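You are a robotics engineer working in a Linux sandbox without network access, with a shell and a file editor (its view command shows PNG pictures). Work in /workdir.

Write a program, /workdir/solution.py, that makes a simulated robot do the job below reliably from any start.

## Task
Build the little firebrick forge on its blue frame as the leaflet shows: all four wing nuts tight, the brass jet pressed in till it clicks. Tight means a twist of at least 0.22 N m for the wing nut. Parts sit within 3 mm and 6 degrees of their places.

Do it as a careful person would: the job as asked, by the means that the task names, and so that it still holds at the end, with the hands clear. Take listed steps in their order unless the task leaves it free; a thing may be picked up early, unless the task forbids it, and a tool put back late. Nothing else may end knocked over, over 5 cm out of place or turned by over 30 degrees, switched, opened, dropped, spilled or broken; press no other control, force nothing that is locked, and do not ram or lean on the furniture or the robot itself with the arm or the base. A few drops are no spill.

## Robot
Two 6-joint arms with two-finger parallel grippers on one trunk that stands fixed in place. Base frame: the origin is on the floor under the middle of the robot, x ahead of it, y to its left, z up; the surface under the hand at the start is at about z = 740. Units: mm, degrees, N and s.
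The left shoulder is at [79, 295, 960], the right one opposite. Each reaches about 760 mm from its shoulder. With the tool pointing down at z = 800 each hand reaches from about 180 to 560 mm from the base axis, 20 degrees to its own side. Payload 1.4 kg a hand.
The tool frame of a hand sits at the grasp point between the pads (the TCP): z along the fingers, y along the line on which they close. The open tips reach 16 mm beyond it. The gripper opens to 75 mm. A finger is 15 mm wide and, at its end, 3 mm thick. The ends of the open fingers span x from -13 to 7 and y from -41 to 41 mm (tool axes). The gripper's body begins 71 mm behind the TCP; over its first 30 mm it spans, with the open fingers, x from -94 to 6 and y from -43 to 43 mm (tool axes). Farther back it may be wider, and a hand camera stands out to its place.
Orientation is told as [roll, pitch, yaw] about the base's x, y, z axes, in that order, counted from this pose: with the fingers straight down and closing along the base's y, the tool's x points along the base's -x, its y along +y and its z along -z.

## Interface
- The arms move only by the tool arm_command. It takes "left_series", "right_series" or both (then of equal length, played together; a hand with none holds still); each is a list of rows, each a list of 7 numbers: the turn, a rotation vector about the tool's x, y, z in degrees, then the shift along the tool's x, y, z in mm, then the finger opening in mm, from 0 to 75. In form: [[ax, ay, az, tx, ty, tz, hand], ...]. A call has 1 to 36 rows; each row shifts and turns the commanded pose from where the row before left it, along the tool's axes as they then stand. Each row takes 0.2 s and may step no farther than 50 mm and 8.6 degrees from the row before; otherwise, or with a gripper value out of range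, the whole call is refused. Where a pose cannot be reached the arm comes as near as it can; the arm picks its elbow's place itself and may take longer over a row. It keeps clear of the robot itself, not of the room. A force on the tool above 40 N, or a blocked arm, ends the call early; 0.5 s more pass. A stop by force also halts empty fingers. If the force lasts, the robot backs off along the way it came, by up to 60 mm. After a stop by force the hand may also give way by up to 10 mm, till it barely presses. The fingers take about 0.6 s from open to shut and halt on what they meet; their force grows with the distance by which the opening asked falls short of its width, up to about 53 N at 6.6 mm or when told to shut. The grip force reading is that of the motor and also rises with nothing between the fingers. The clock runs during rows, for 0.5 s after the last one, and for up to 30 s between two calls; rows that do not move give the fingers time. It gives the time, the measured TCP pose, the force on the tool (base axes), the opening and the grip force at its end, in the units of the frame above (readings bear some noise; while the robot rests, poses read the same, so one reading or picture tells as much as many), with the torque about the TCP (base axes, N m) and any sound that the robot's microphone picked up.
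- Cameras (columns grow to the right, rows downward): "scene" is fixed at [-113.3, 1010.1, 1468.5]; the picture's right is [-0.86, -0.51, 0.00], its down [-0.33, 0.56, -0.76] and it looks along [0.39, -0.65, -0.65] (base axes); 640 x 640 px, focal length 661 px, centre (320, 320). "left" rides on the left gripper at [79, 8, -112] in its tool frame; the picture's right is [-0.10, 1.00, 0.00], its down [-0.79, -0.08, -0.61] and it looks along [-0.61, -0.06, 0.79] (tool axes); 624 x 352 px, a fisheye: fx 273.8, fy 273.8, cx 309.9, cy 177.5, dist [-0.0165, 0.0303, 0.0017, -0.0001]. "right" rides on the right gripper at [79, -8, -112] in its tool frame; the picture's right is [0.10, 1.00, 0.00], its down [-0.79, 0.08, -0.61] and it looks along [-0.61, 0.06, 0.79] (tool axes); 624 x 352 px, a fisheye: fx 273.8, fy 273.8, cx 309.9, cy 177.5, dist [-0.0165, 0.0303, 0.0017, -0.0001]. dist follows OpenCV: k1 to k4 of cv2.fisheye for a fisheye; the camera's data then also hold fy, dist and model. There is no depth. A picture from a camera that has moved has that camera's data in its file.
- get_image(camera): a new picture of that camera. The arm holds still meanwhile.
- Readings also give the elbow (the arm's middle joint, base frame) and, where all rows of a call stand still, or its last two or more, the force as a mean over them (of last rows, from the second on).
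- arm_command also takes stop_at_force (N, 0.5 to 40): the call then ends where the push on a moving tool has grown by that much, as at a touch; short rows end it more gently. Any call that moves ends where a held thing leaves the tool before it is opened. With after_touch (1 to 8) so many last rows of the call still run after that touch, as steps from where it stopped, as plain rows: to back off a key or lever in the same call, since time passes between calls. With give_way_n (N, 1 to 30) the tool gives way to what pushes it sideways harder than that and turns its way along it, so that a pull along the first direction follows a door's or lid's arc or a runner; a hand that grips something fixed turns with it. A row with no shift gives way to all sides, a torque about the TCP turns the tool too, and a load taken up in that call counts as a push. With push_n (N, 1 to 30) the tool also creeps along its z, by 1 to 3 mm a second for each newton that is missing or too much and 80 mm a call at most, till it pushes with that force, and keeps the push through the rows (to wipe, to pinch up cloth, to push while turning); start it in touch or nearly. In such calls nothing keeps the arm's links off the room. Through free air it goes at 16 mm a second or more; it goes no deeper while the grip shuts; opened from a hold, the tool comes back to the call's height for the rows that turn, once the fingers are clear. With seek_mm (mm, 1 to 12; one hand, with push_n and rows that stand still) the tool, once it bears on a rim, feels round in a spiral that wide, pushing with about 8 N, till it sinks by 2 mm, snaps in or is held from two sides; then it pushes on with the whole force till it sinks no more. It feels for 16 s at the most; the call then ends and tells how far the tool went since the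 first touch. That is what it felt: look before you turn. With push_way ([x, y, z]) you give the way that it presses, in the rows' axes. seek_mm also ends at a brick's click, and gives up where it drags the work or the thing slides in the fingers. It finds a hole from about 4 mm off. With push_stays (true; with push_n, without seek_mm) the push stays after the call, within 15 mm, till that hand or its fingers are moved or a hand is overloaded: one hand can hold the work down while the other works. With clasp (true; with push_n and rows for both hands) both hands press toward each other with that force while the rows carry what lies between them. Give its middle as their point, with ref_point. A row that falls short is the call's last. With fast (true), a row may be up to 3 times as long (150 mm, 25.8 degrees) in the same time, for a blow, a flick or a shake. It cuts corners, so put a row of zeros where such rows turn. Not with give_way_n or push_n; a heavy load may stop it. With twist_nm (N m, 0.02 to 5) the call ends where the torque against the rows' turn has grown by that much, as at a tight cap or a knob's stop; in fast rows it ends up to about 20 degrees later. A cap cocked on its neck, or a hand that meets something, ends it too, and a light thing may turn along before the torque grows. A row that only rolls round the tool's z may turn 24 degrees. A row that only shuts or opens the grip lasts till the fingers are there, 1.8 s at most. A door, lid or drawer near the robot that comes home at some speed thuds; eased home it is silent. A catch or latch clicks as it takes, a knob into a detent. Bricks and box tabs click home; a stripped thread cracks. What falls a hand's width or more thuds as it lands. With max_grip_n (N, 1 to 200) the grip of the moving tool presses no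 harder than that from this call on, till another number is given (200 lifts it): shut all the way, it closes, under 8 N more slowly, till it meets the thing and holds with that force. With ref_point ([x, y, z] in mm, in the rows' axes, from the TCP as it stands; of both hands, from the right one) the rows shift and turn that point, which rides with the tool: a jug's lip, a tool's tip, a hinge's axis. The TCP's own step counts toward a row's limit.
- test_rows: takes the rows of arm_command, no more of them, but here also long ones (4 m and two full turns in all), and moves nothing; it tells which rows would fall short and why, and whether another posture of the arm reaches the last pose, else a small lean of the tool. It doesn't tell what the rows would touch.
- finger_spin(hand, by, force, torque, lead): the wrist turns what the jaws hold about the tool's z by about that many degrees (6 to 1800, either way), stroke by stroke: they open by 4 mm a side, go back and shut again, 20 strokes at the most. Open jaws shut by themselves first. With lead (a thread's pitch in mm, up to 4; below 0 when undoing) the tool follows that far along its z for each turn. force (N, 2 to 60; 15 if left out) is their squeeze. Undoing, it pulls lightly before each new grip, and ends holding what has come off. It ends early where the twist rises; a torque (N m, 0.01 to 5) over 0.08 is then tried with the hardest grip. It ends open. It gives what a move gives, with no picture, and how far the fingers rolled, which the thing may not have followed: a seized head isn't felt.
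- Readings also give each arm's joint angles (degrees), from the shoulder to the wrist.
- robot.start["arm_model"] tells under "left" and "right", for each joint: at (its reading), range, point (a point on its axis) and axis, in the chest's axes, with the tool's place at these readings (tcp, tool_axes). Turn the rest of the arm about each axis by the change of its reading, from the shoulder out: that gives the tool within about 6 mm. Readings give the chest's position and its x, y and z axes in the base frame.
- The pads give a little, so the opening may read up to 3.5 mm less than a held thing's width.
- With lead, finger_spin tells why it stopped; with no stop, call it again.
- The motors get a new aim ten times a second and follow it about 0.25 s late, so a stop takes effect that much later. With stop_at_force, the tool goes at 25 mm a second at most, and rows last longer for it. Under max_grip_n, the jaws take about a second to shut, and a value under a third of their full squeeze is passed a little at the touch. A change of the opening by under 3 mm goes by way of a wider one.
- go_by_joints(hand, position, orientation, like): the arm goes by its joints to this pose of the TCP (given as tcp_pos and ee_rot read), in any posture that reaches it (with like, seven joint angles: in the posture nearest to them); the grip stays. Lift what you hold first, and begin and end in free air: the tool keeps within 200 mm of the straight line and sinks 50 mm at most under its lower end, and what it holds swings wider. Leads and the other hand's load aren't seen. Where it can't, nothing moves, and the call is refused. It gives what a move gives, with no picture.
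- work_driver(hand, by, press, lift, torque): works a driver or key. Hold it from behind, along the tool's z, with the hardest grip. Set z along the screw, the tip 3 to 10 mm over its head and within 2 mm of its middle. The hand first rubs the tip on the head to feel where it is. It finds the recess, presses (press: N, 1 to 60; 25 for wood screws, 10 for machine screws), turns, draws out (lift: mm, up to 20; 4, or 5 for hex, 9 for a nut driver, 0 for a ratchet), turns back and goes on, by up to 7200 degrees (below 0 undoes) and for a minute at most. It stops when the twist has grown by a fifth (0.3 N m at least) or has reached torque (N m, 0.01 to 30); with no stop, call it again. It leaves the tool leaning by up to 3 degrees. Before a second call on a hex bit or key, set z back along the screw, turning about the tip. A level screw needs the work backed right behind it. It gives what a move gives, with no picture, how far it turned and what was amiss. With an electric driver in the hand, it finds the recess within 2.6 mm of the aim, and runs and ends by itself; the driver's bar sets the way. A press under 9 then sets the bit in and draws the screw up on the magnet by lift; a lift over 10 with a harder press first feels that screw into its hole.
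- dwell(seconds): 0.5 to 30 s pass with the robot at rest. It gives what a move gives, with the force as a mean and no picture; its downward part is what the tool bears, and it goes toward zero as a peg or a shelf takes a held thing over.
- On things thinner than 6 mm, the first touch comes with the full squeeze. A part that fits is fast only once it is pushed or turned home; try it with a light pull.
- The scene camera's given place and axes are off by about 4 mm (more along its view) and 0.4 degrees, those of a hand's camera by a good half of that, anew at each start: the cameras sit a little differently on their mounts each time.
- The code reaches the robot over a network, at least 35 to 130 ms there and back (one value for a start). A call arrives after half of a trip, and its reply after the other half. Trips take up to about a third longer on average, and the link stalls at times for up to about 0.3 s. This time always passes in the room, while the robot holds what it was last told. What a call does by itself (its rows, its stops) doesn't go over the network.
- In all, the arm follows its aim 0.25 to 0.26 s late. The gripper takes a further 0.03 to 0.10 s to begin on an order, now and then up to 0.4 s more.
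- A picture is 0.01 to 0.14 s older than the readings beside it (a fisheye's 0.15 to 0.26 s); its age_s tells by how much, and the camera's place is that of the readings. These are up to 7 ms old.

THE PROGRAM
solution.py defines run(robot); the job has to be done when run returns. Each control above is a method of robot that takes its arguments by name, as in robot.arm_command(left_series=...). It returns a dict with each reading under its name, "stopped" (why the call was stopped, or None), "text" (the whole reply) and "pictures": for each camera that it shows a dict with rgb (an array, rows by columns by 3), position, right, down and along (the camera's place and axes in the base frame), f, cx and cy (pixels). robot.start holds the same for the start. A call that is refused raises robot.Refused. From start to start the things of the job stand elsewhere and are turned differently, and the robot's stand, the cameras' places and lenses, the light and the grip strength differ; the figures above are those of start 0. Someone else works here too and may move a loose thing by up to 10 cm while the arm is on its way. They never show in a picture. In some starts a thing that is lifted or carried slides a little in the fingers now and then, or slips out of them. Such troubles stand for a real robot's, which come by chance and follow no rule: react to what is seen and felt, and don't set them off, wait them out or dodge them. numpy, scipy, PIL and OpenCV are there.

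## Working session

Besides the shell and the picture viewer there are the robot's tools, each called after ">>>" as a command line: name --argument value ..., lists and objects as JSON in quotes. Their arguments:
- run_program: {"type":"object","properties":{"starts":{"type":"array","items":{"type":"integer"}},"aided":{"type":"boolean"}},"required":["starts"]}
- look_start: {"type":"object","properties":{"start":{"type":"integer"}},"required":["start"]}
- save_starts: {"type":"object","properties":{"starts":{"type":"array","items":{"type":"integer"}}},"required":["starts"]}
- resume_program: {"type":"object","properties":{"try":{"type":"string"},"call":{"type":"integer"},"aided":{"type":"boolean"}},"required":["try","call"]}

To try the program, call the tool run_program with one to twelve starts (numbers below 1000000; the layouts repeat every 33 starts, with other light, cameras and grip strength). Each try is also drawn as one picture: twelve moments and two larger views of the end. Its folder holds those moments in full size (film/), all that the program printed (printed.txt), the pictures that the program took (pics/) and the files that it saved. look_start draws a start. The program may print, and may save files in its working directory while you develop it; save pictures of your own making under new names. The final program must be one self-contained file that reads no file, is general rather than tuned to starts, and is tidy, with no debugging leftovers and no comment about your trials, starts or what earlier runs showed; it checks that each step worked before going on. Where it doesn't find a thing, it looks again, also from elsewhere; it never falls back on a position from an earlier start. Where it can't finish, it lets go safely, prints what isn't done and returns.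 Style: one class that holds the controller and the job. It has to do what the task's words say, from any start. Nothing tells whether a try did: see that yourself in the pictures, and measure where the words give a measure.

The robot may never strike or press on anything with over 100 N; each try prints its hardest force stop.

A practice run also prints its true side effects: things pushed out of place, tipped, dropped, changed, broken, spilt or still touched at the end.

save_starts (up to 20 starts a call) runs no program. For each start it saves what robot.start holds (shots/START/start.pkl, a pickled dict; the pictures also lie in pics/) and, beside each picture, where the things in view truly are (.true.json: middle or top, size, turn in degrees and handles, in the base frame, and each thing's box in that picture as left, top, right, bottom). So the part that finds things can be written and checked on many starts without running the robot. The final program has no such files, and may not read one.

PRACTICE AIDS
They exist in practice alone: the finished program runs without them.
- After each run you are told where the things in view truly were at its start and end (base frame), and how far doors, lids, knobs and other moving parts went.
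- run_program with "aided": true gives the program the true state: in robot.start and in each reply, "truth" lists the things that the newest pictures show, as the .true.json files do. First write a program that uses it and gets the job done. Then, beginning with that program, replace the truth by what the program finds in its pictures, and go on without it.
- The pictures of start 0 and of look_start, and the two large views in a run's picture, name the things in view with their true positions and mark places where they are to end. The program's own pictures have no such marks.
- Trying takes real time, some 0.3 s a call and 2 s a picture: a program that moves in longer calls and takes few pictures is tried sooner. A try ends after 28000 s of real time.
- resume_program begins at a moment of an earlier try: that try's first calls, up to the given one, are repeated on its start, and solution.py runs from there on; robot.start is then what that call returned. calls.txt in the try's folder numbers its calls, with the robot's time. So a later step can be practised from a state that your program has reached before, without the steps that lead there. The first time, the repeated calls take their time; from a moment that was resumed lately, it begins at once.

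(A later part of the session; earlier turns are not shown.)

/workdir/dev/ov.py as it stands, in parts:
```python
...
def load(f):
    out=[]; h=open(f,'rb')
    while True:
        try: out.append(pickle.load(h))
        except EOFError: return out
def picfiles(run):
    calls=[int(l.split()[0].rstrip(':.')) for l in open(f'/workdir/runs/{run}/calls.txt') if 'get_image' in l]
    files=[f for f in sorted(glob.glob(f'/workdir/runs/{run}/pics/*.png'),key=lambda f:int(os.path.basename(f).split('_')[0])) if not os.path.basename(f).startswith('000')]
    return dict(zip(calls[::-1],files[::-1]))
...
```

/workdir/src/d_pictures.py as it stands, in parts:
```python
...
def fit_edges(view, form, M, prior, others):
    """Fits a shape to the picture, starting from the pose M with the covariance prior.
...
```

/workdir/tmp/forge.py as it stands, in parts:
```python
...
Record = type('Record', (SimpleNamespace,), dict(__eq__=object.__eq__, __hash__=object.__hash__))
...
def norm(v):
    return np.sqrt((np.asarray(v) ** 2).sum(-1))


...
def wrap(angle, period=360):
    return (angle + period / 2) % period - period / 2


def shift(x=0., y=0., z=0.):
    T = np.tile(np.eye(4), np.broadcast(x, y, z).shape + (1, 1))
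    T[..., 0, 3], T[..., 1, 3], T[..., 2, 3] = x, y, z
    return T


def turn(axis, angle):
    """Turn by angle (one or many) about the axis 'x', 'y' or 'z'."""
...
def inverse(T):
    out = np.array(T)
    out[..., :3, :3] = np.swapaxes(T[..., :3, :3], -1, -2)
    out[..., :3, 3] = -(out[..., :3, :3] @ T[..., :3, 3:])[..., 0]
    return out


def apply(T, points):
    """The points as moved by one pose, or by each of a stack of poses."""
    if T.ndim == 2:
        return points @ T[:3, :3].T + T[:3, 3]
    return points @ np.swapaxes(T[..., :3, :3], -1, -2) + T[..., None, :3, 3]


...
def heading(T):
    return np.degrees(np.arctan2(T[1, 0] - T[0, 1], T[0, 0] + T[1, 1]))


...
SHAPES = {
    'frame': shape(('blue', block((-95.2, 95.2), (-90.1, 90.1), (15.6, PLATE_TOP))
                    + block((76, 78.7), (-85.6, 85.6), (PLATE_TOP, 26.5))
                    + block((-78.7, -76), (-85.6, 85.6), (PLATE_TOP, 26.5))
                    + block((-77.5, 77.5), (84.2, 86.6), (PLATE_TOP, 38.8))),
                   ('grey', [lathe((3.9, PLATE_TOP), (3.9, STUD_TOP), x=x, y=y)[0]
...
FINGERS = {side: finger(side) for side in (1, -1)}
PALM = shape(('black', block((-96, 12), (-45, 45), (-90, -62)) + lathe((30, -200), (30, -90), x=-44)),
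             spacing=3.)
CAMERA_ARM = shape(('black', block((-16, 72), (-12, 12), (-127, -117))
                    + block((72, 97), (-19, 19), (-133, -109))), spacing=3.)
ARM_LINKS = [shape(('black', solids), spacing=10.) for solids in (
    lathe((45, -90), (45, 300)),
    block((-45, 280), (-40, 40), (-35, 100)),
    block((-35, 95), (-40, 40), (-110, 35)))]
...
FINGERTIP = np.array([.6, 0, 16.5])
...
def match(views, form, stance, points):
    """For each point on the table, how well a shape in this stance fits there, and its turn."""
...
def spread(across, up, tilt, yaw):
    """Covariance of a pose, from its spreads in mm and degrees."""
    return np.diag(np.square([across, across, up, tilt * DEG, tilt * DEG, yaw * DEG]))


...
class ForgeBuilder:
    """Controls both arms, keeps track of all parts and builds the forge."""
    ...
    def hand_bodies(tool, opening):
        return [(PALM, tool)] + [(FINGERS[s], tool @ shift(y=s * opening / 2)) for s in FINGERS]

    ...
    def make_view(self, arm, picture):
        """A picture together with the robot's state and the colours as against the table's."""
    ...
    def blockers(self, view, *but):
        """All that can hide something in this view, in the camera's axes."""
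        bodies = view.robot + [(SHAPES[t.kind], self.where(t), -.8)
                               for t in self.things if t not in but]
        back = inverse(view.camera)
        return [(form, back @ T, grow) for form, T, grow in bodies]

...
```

```bash
cd /workdir && cat > tmp/q4.py <<'E'
import sys,re; sys.path.insert(0,'/workdir/dev')
from ov import *
for d in sorted(glob.glob('/workdir/runs/05[01]_*')):
    M={m[0]:m for m in load(d+'/moves.pkl')}; out=[]
    L=open(d+'/log.txt').read().split('\n')
    S=load(d+'/seen.pkl'); res={}
    for i,l in enumerate(L):
        m=re.match(r'\[(\d+) \d+\] +(tighten|stroke) .*?\] (-?[\d.]+)',l)
        if m and float(m[3])>=.5:
            for k in L[i:i+6]:
                mm=re.match(r'\[(\d+) \d+\] +nut \[ *(\S+) +(\S+)',k)
                if mm:
                    n=int(mm[1]); xy=np.array([float(mm[2]),float(mm[3])]); hs=[]
                    for s in S:
                        if s[0]>n:
                            F=[T for kk,T in s[5] if kk=='frame'][0]
                            for kk,T in s[5]:
                                P=inverse(F)@T
                                if kk=='nut' and norm(P[:2,3]-xy)<6: hs.append(heading(P))
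                    s=[s for s in S if s[0]==n][0]; F=[T for kk,T in s[5] if kk=='frame'][0]
                    T=inverse(F)@s[3]; th=np.degrees(np.arctan2(T[1,1],T[0,1]))-90
                    tip=apply(T,FINGERTIP)-np.r_[np.sign(xy)*(82,55),151]
                    T2=inverse(F)@M[n+1][10]; th2=np.degrees(np.arctan2(T2[1,1],T2[0,1]))-90
                    tip2=apply(T2,FINGERTIP)-np.r_[np.sign(xy)*(82,55),151]
                    res[tuple(np.sign(xy))]='  %d tw %s op %.0f wing-tool %.0f  swing %.0f  tip %s -> %s lag6 %.1f change %.0f'%(n,m[3],M[int(m[1])][7],wrap(hs[0]-th,180),wrap(th2-th),tip.round(1),tip2.round(1),M[n+1][3][5],wrap(hs[-1]-hs[0],180)); break
    print(d[-8:]); print('\n'.join(res.values()))
E
python tmp/q4.py; CROP=200,120,440,330 python dev/ov.py 051_start200 3 3 -877 944 953 1027 1034
```

```text
start191
  657 tw 0.52 op 21 wing-tool 50  swing -64  tip [-6.8 -4.   7.2] -> [1.3 0.5 2.5] lag6 -0.3 change 1
  693 tw 0.54 op 13 wing-tool 8  swing -70  tip [-1.3  1.5  4.9] -> [-1.2  1.   3.3] lag6 -0.5 change -0
start195
  667 tw 0.65 op 14 wing-tool 29  swing 57  tip [0.7 0.1 4.3] -> [-0.1 -0.1  2.6] lag6 0.3 change 1
  686 tw 0.52 op 13 wing-tool 28  swing 43  tip [-1.8  0.1  5.6] -> [-0.4 -0.9  4.5] lag6 0.1 change 1
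  927 tw 0.57 op 14 wing-tool 28  swing 49  tip [ 0.1 -1.9  4.7] -> [ 1.4 -0.1  3.3] lag6 0.2 change 1
  950 tw 0.53 op 14 wing-tool 25  swing -40  tip [-0.5 -2.8  4.5] -> [-0.2 -0.7  4.7] lag6 -0.2 change 0
start196
  786 tw 0.52 op 14 wing-tool 20  swing 50  tip [-0.7  0.1  3.7] -> [-0.8 -1.4  2.9] lag6 0.4 change 1
  769 tw 0.70 op 14 wing-tool 31  swing 64  tip [1.3 2.7 7.7] -> [-1.2  0.3  3.2] lag6 0.3 change 1
  1035 tw 0.59 op 14 wing-tool 27  swing -18  tip [0.2 0.1 4.2] -> [-1.9 -0.5  4.6] lag6 -0.5 change 1
  1016 tw 0.63 op 13 wing-tool 30  swing 64  tip [-0.1 -1.1  5.9] -> [ 0.8 -0.5  4.4] lag6 0.1 change -0
start198
  730 tw 0.63 op 20 wing-tool 47  swing -40  tip [5. 2. 5.] -> [-1.   1.4  5.5] lag6 -0.2 change 1
  756 tw 0.50 op 14 wing-tool 10  swing -47  tip [ 0.5 -0.7  3.7] -> [-0.9 -1.4  3.1] lag6 -0.5 change 0
  993 tw 0.51 op 14 wing-tool 28  swing 79  tip [-0.3 -0.2  3.3] -> [-0.3 -1.4  4.5] lag6 0.4 change 0
  970 tw 0.51 op 13 wing-tool 31  swing -11  tip [ 0.3 -0.2  6.9] -> [ 0.2 -0.6  5.7] lag6 -0.4 change 0
start203
  785 tw 0.51 op 13 wing-tool 8  swing -33  tip [0.2 1.1 3.6] -> [-0.8  1.   4.3] lag6 -0.3 change -0
  811 tw 0.54 op 13 wing-tool 7  swing -25  tip [ 0.8 -0.3  6.2] -> [0.6 0.8 3.5] lag6 -0.5 change -1
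  1044 tw 0.53 op 13 wing-tool 8  swing 42  tip [-1.2  0.4  5.7] -> [-0.5  0.6  4.7] lag6 0.6 change 0
  1059 tw 0.60 op 14 wing-tool 30  swing 27  tip [ 1.  -1.7  5.8] -> [0.7 1.  4.2] lag6 0.6 change 0
start205

start173
  759 tw 0.54 op 14 wing-tool 29  swing 42  tip [0.3 0.3 4.9] -> [-0.4  0.3  2.7] lag6 0.2 change -1
  778 tw 0.57 op 14 wing-tool 25  swing 72  tip [0.4 0.  3.9] -> [-2.6 -1.9  1.9] lag6 0.4 change 0
  1004 tw 0.50 op 14 wing-tool 28  swing 27  tip [-0.6 -0.5  4.9] -> [-2.3 -1.5  5. ] lag6 0.2 change 0
  982 tw 0.60 op 13 wing-tool 31  swing 49  tip [-0.  -2.1  7.3] -> [-0.3 -1.1  5.1] lag6 0.2 change 0
start177
  755 tw 0.72 op 14 wing-tool 30  swing -79  tip [-2.3 -0.5  5. ] -> [0.6 0.2 4.1] lag6 -0.5 change -3
  778 tw 0.52 op 14 wing-tool 29  swing 57  tip [0.  0.2 4.5] -> [-0.5  0.6  4.6] lag6 0.4 change 0
  1003 tw 0.50 op 13 wing-tool 10  swing 87  tip [-0.7 -1.2  6.4] -> [-1.   0.5  3.6] lag6 0.2 change -0
  1034 tw 0.57 op 13 wing-tool 6  swing 65  tip [ 0.4 -0.3  4.2] -> [-1.5  0.7  4.9] lag6 0.6 change 0
start178
  669 tw 0.51 op 13 wing-tool 32  swing -62  tip [-1.3 -0.3  7.4] -> [-0.1  1.5  4.9] lag6 -0.4 change 1
  704 tw 0.60 op 14 wing-tool 11  swing -33  tip [ 1.2 -0.6  3.1] -> [-2.  -1.8  3.9] lag6 -0.2 change 1
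  903 tw 0.62 op 13 wing-tool 30  swing 11  tip [ 0.9 -1.2  6.6] -> [-1.1 -0.6  6.5] lag6 0.5 change 0
  919 tw 0.52 op 14 wing-tool 16  swing 87  tip [ 0.6 -1.2  4.9] -> [ 0.3 -1.3  4.3] lag6 0.2 change 0
start180
  827 tw 0.52 op 13 wing-tool 12  swing 27  tip [-0.9 -0.8  6.5] -> [-1.2 -0.8  1.9] lag6 0.4 change 0
  795 tw 1.19 op 14 wing-tool 32  swing -44  tip [-2.2 -1.1  6.1] -> [-0.6 -0.8  4.8] lag6 -0.1 change 0
  1078 tw 0.57 op 14 wing-tool 27  swing -63  tip [ 0.3 -0.2  3.8] -> [-0.4 -1.   3.2] lag6 -0.5 change 0
  1108 tw 0.53 op 14 wing-tool 14  swing -18  tip [0.6 0.1 4.3] -> [-0.9 -0.4  4.1] lag6 -0.4 change 0
start182
  739 tw 0.51 op 20 wing-tool 49  swing -39  tip [-1.6  5.9  4.5] -> [-1.4  0.5  5.4] lag6 -0.3 change 0
  714 tw 0.64 op 13 wing-tool 29  swing 34  tip [0.8 0.5 5.8] -> [1.3 1.9 4.4] lag6 0.2 change 1
  958 tw 0.51 op 14 wing-tool 27  swing -55  tip [0.7 0.  3.6] -> [ 0.6 -1.6  4.2] lag6 -0.5 change 1
  996 tw 0.51 op 13 wing-tool 15  swing -70  tip [-0.4 -0.5  5.9] -> [ 1.4 -0.9  2. ] lag6 -0.5 change 0
start183
  668 tw 0.66 op 13 wing-tool 31  swing 57  tip [0.7 0.6 7.5] -> [-0.3 -0.3  3.9] lag6 0.3 change 15
  689 tw 0.57 op 13 wing-tool 31  swing 12  tip [1.8 3.4 7.9] -> [0.2 1.6 4.8] lag6 0.5 change 0
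  883 tw 0.50 op 14 wing-tool 27  swing 49  tip [-0.3 -1.8  3. ] -> [ 0.4 -0.9  3.3] lag6 0.6 change 1
  905 tw 0.53 op 13 wing-tool 30  swing -26  tip [ 0.6 -1.4  6.8] -> [-0.2 -0.2  6. ] lag6 -0.1 change 0
start186
  796 tw 0.87 op 34 wing-tool 69  swing -5  tip [-1.3  0.6  3. ] -> [-1.4  0.2  5. ] lag6 -0.2 change 0
  822 tw 0.55 op 13 wing-tool 8  swing -78  tip [0.2 0.5 4.9] -> [ 1.1 -2.4  3.6] lag6 -0.1 change -0
  1086 tw 0.60 op 14 wing-tool 27  swing -71  tip [ 0.4 -0.6  3.4] -> [ 1.  -1.1  2.7] lag6 -0.3 change 0
  1105 tw 0.56 op 14 wing-tool 26  swing 80  tip [-0.4 -0.1  4. ] -> [-0.8 -1.7  5.2] lag6 0.1 change 0
start187
  863 tw 0.52 op 13 wing-tool 29  swing 27  tip [-1.5  1.6  6.8] -> [-1.1  0.   2.2] lag6 0.4 change -1
  880 tw 0.62 op 15 wing-tool 31  swing 86  tip [0.6 1.5 5.4] -> [-0.1 -1.4  5.6] lag6 0.1 change 0
  1173 tw 0.51 op 13 wing-tool 5  swing 72  tip [-2.2  1.   4.9] -> [-1.3 -0.2  4.2] lag6 0.4 change 1
  1141 tw 0.70 op 14 wing-tool 29  swing -33  tip [0.4 0.8 5. ] -> [0.5 0.5 3.5] lag6 -0.4 change 2
start188
  842 tw 0.51 op 13 wing-tool 8  swing -48  tip [0.9 0.  4.3] -> [1.8 1.5 4.1] lag6 -0.1 change 0
  816 tw 0.75 op 13 wing-tool 30  swing 18  tip [0.9 0.8 6.6] -> [-0.2  1.4  4.4] lag6 0.4 change 0
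  1043 tw 0.51 op 14 wing-tool 17  swing 80  tip [ 1.2 -0.2  3.9] -> [2.  0.4 2.7] lag6 0.3 change 0
  1065 tw 0.53 op 13 wing-tool 13  swing -63  tip [1.3 0.2 5.9] -> [-0.5  1.5  3.7] lag6 -0.3 change -1
start189
  781 tw 0.69 op 13 wing-tool 31  swing -56  tip [-1.6 -0.3  6.2] -> [0.7 1.3 4.1] lag6 -0.2 change -2
  811 tw 1.15 op 13 wing-tool 33  swing -51  tip [-1.2  1.5  6.7] -> [ 1.5 -0.1  3.8] lag6 -0.2 change -0
  1022 tw 0.58 op 13 wing-tool 29  swing 34  tip [ 0.6 -1.8  6.2] -> [ 1.3 -0.8  4.8] lag6 0.2 change -0
  1041 tw 0.60 op 14 wing-tool 26  swing -11  tip [0.7 0.1 4.6] -> [0.6 0.8 4.7] lag6 -0.5 change -0
start200
  676 tw 0.93 op 14 wing-tool 29  swing -13  tip [0.5 2.2 4.3] -> [ 1.3 -0.6  4.1] lag6 -0.5 change 2
  657 tw 0.61 op 26 wing-tool 25  swing -47  tip [-1.7  0.4  6. ] -> [0.5 2.2 4.4] lag6 -0.3 change -0
  877 tw 0.86 op 14 wing-tool 30  swing 63  tip [-1.1 -2.2  5.4] -> [ 2.  -0.1  2.7] lag6 0.2 change 22
  909 tw 0.56 op 14 wing-tool 28  swing 57  tip [-0.5 -0.7  3.3] -> [-1.1 -0.8  3. ] lag6 0.2 change 0
start202
  874 tw 0.63 op 13 wing-tool 31  swing -18  tip [1.1 0.7 7. ] -> [-0.3 -0.6  4.9] lag6 -0.5 change 1
  896 tw 0.51 op 13 wing-tool 26  swing 27  tip [-0.9  1.7  5.6] -> [0.  0.9 4.3] lag6 0.6 change 0
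  1174 tw 0.56 op 13 wing-tool 14  swing 57  tip [-1.6  0.   5.5] -> [-1.4  0.3  3.4] lag6 0.1 change -0
  1204 tw 0.53 op 14 wing-tool 7  swing -55  tip [0.3 1.1 3.4] -> [-0.4  0.2  4.3] lag6 -0.5 change 0
```

View /workdir/tmp/m.png

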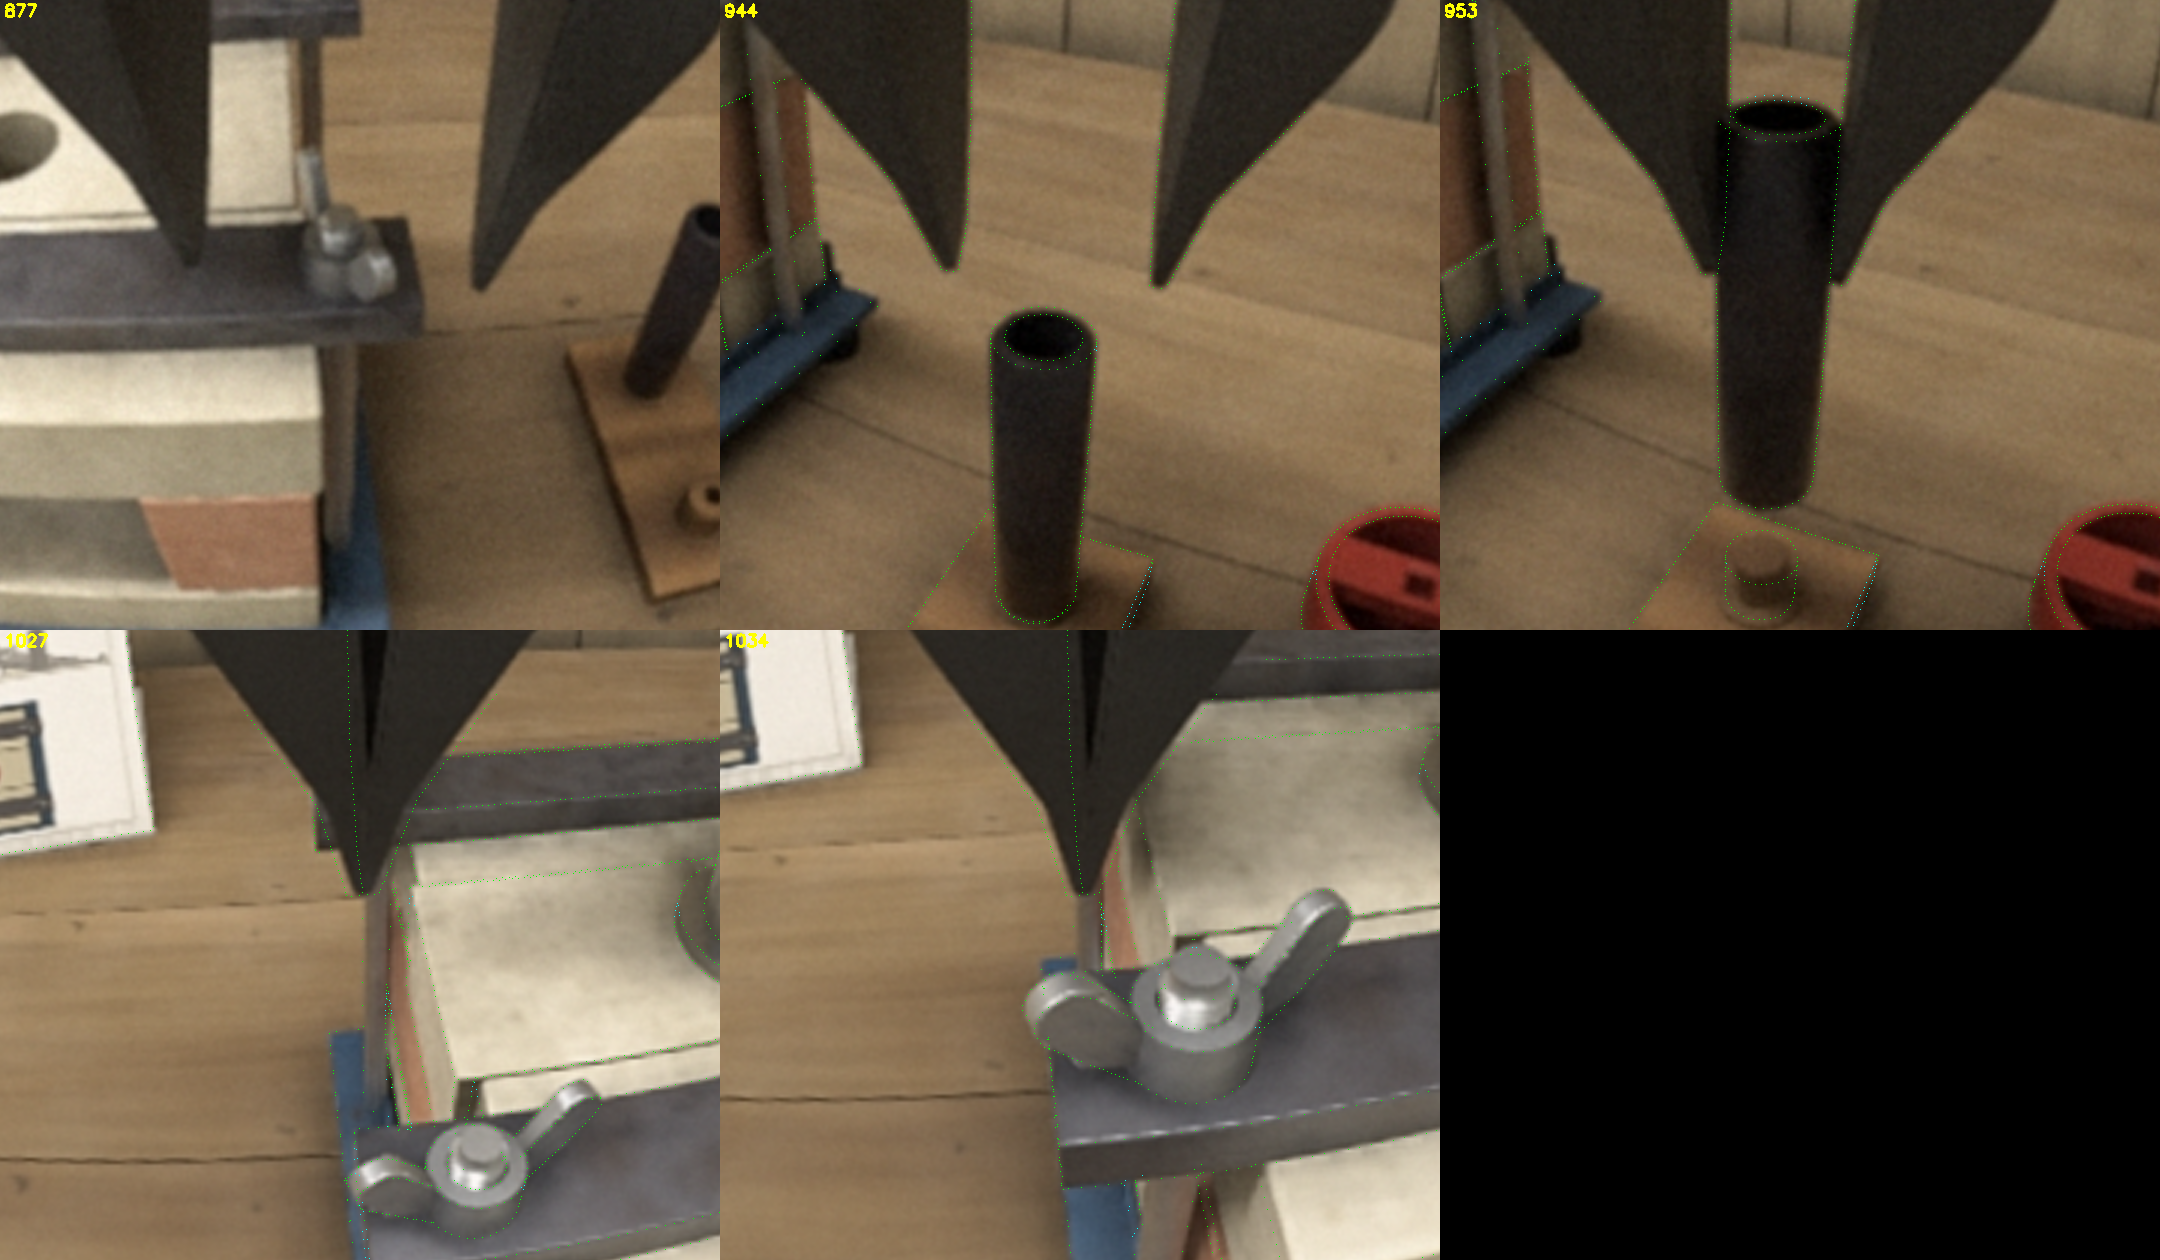

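```bash
cd /workdir && sed -n '/^def fit_edges/,/^def /p' src/d_pictures.py | head -80; cat > tmp/q5.py <<'E'
import sys,re; sys.path.insert(0,'/workdir/dev')
from ov import *
FORMS = [PALM, CAMERA_ARM, *FINGERS.values(), *ARM_LINKS]
class Un(pickle.Unpickler):
    def persistent_load(s, k): return Record if k == 'R' else FORMS[k]
for d in sorted(glob.glob(f'/workdir/runs/{sys.argv[1]}*')):
    run=os.path.basename(d); L=open(d+'/log.txt').read().split('\n'); S=load(d+'/seen.pkl'); files=picfiles(run); res={}
    for i,l in enumerate(L):
        m=re.match(r'\[(\d+) \d+\] +(tighten|stroke) .*?\] (-?[\d.]+)',l)
        if m and float(m[3])>=.5:
            for k in L[i:i+6]:
                mm=re.match(r'\[(\d+) \d+\] +nut \[ *(\S+) +(\S+)',k)
                if mm: res[(int(np.sign(float(mm[2]))),int(np.sign(float(mm[3]))))]=int(mm[1]); break
    if not res: continue
    ck=max(glob.glob(d+'/ck_*'),key=lambda f:int(f.split('_')[-1][:-4]))
    b=ForgeBuilder.__new__(ForgeBuilder); b.__dict__=Un(open(ck,'rb')).load()
    out={k:[] for k in res}; h0={}; lastcam=None
    for s in S:
        if s[0]<=min(res.values()): continue
        F=[T for kk,T in s[5] if kk=='frame'][0]
        b.things=[Record(kind=k,pose=T,parent=None) for k,T in s[5]]
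        cand=[]
        for t in b.things:
            P=inverse(F)@t.pose; key=tuple(np.sign(P[:2,3]).astype(int))
            if t.kind=='nut' and P[2,3]>140 and key in res and s[0]>res[key]:
                h0.setdefault(key,heading(P))
                if norm((t.pose-s[2])[:3,3])<230: cand.append((t,key))
        if not cand or lastcam is not None and norm((lastcam-s[2])[:3,3])<12: continue
        lastcam=s[2]
        arm=b.arms[s[1]=='right']; arm.tool,arm.opening,arm.errors=s[3],s[4],s[8]
        f=files[s[0]]; pic=json.load(open(f[:-4]+'.json')); pic['rgb']=cv2.imread(f)[:,:,::-1]
        v=b.make_view(arm,pic); v.camera=s[2]; v.robot=[(*x,1.) for x in b.hand_bodies(s[3],s[4])]
        for t,key in cand:
            best=None; bl=b.blockers(v,t)
            for dh in range(-80,100,10):
                M=inverse(s[2])@F@shift(82*key[0],55*key[1],151)@turn('z',h0[key]+dh)
                fit=fit_edges(v,SHAPES['nut'],M,spread(.8,.6,.3,.5),bl)
                if not fit or fit.count<30:
                    if dh==-80 : break
                    continue
                if best is None or fit.met>best[0]: best=(fit.met,dh,fit.count)
            if best and best[0]>.66 and best[2]>50: out[key].append('%d:%+d'%(s[0],best[1]))
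    print(run)
    for k in res: print('  ',k,res[k],*out[k][:22],flush=True)
E
(python tmp/q5.py '051_start1[78][0-6]' > tmp/o1.txt & python tmp/q5.py '051_start[12][078][0279]' > tmp/o2.txt; wait); cat tmp/o1.txt tmp/o2.txt
```

```text
def fit_edges(view, form, M, prior, others):
    """Fits a shape to the picture, starting from the pose M with the covariance prior.

    Gives the small motion found, the information that the picture holds about it, and the share
    of the edges that were met; or None if too little of the shape is in view.
    """
    step, stiffness = np.zeros(6), np.linalg.inv(prior)
    for attempt in range(4):
        edges = visible_edges(view.lens, form, M @ motion(step), others)
        if len(edges.pixels) < 12:
            return None
        gain = edges.gain
        trust = np.where(edges.crowded, .3, 1) / (1 + len(gain) / 30)
        spread = .5 if attempt else np.percentile(((gain @ prior) * gain).sum(1), 80) ** .5
        offsets, worth = edge_candidates(view, edges, int(min(3 * spread + 2, 30)))
        starts = np.random.default_rng(0).normal(size=(int(min(5 * spread ** 2, 150)), 6))
        tries = step + np.vstack([np.zeros(6), starts @ np.linalg.cholesky(prior).T])
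        for width in np.geomspace(np.clip(.6 * spread, .9, 4), .6, 8 if spread > 1 else 4):
            misses = offsets - ((tries - step) @ gain.T)[..., None]
            chance = worth * np.exp(-.5 * (misses / width) ** 2)
            total = chance.sum(2)
            weight = trust * total / (total + .08) / (.6 * width) ** 2
            wanted = (chance * offsets).sum(2) / (total + 1e-9) + gain @ step
            scores = (2 * np.log1p(total / .08) @ trust
                      - .5 * ((tries @ stiffness) * tries).sum(1))
            best = np.argsort(-scores)[:int(.65 * len(scores)) + 2]
            information = (gain.T * weight[best, None]) @ gain
            pull = (weight * wanted)[best] @ gain
            tries = np.linalg.solve(information + stiffness, pull[..., None])[..., 0]
        moved = np.abs(gain @ (tries[0] - step)).max()
        step = tries[0]
        if moved < 1.:
            break
    met = np.average((total / (total + .08))[best[0]],
                     weights=trust * np.where(edges.inward, 1, .3))
    inside = edges.pixels + 1.5 * edges.inward[:, None] * edges.across
    filled = colour_chance(view, edges.colours[:, None], inside[:, None]).mean()
    return Record(filled=filled, step=step, information=information[0], pull=pull[0], met=met,
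                  shown=np.abs(gain @ step).mean(),
                  count=len(gain), good=met > .45 and step @ stiffness @ step < 40)


# ---------------------------------------------------------------- charts of the table

CELL = 3.


def grid(xs, ys):
051_start173
   (1, 1) 759 1009:+0 1021:+0 1023:+0 1025:+0 1027:+0 1033:+0 1049:+0 1051:+0 1053:+0 1063:+0 1081:+0 1116:+0
   (-1, 1) 778 856:+0 858:+0 869:+0 874:+0 990:+0 1004:+0 1119:+0
   (-1, -1) 1004 1023:+0 1025:+0 1027:+0 1033:+0 1053:+0
   (1, -1) 982 1116:+0
051_start180
   (-1, 1) 827 924:+0 926:+20 930:+0 940:+0 999:+0 1009:+0 1091:+0 1227:+0
   (1, 1) 795 845:+0 1016:+0 1078:+0 1149:-10 1151:-10 1153:+0 1159:-20 1172:+0 1174:+0 1176:+0 1180:+0 1198:+0 1229:+0
   (1, -1) 1078 1153:+0 1161:+0 1164:+0 1169:+0
   (-1, -1) 1108 1149:+0 1151:+10 1153:+10 1159:+10 1176:+0 1227:+0
051_start182
   (-1, 1) 739 815:+0 817:+0 823:+0 837:+0 996:+0 1013:+0 1015:+0 1019:+0 1029:+0 1049:+0 1111:+0
   (1, 1) 714 739:+0 958:+0 1019:+0 1031:+0 1034:+0 1040:+0 1081:+0 1085:+0 1114:+0
   (1, -1) 958 1013:+10 1015:+0 1019:+0 1029:+0 1045:+0 1049:+0 1114:+0
   (-1, -1) 996 1111:+0
051_start183
   (1, 1) 668 706:+20 979:+10 1010:+10
   (-1, 1) 689 778:+0
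   (1, -1) 883 1010:+10
   (-1, -1) 905 920:+0 922:+0 926:+0 932:+0 947:+0 1013:+0 1015:+0 1018:+60 1055:+0
051_start186
   (1, 1) 796 1086:+0 1121:+0 1123:+0 1125:+0 1133:+0 1145:+0 1147:+0 1149:+0 1159:+0 1186:+0 1215:+0
   (-1, 1) 822 840:-30 932:+0 934:+0 946:+0 956:+0 1014:+0 1024:+0 1105:+0 1218:+0
   (1, -1) 1086
   (-1, -1) 1105 1121:+0 1123:+0 1125:+0 1133:+0 1149:+0
051_start177
   (1, 1) 755 794:+0 804:+90 952:+0 1053:+0 1055:+0 1059:+0 1070:+0 1072:+0 1074:+0 1088:+0 1106:+0 1112:-10 1121:+0 1135:-10
   (-1, 1) 778 876:+0 1034:+0 1133:+0
   (1, -1) 1003
   (-1, -1) 1034 1051:+0 1053:+0 1055:+0 1059:+0 1074:+0 1133:+0
051_start180
   (-1, 1) 827 924:+0 926:+20 930:+0 940:+0 999:+0 1009:+0 1091:+0 1227:+0
   (1, 1) 795 845:+0 1016:+0 1078:+0 1149:-10 1151:-10 1153:+0 1159:-20 1172:+0 1174:+0 1176:+0 1180:+0 1198:+0 1229:+0
   (1, -1) 1078 1153:+0 1161:+0 1164:+0 1169:+0
   (-1, -1) 1108 1149:+0 1151:+10 1153:+10 1159:+10 1176:+0 1227:+0
051_start182
   (-1, 1) 739 815:+0 817:+0 823:+0 837:+0 996:+0 1013:+0 1015:+0 1019:+0 1029:+0 1049:+0 1111:+0
   (1, 1) 714 739:+0 958:+0 1019:+0 1031:+0 1034:+0 1040:+0 1081:+0 1085:+0 1114:+0
   (1, -1) 958 1013:+10 1015:+0 1019:+0 1029:+0 1045:+0 1049:+0 1114:+0
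   (-1, -1) 996 1111:+0
051_start187
   (1, 1) 863 880:+10 910:+0 915:+0 1105:+10 1117:+10 1287:+0
   (-1, 1) 880 908:+0 1034:+0 1089:+0 1099:+0 1117:+10 1165:+0 1173:+0 1186:+0 1188:+0 1190:+0 1202:+0 1216:+0 1218:+0 1220:+0 1258:+0 1289:+0
   (-1, -1) 1173 1188:+0 1190:+0 1202:+0 1264:+20 1273:+30 1289:+0
   (1, -1) 1141 1186:+0 1188:+0 1190:+10 1202:+0 1218:+10 1220:+0
051_start189
   (1, 1) 781 811:+0 842:-20 981:-10 1046:+60 1055:+40 1063:+0 1075:+0 1091:+0 1148:+0
   (-1, 1) 811 911:+0
   (1, -1) 1022 1063:+0 1148:+0
   (-1, -1) 1041 1057:+0 1059:+0 1063:+0 1075:+0 1089:+0 1091:+0 1151:+0
051_start200
   (-1, 1) 676 738:+0 760:+0 770:+0 909:+0 922:+0 924:+0 926:+0 940:+0 1025:+0
   (1, 1) 657 692:+0 837:-10 956:+0 958:+0 960:+0 974:+0 994:+0 1022:+0
   (1, -1) 877 892:+10 913:+60 920:+50 922:+40 924:+40 926:+40 940:+40 946:+40 1027:+40 1034:+40 1062:+40 1071:+40
   (-1, -1) 909 924:+0 926:+0 960:+0 1025:+0 1027:+0 1034:+0 1062:+0 1071:+0
051_start202
   (1, 1) 874 913:+0 931:+0 938:+0 1100:+0 1174:+0 1302:+0
   (-1, 1) 896 929:+0 1014:+10 1022:+0 1027:+0 1098:-10 1180:+10 1192:+0 1219:+0 1221:+0 1223:+10 1227:+0 1245:+0 1247:+0 1266:+0 1272:+0 1298:+0
   (1, -1) 1174 1204:+0 1219:+0 1221:+0 1223:+0 1227:+0 1247:+0 1302:+0
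   (-1, -1) 1204 1221:+0 1229:+0 1233:+0 1240:+0 1298:+0
```

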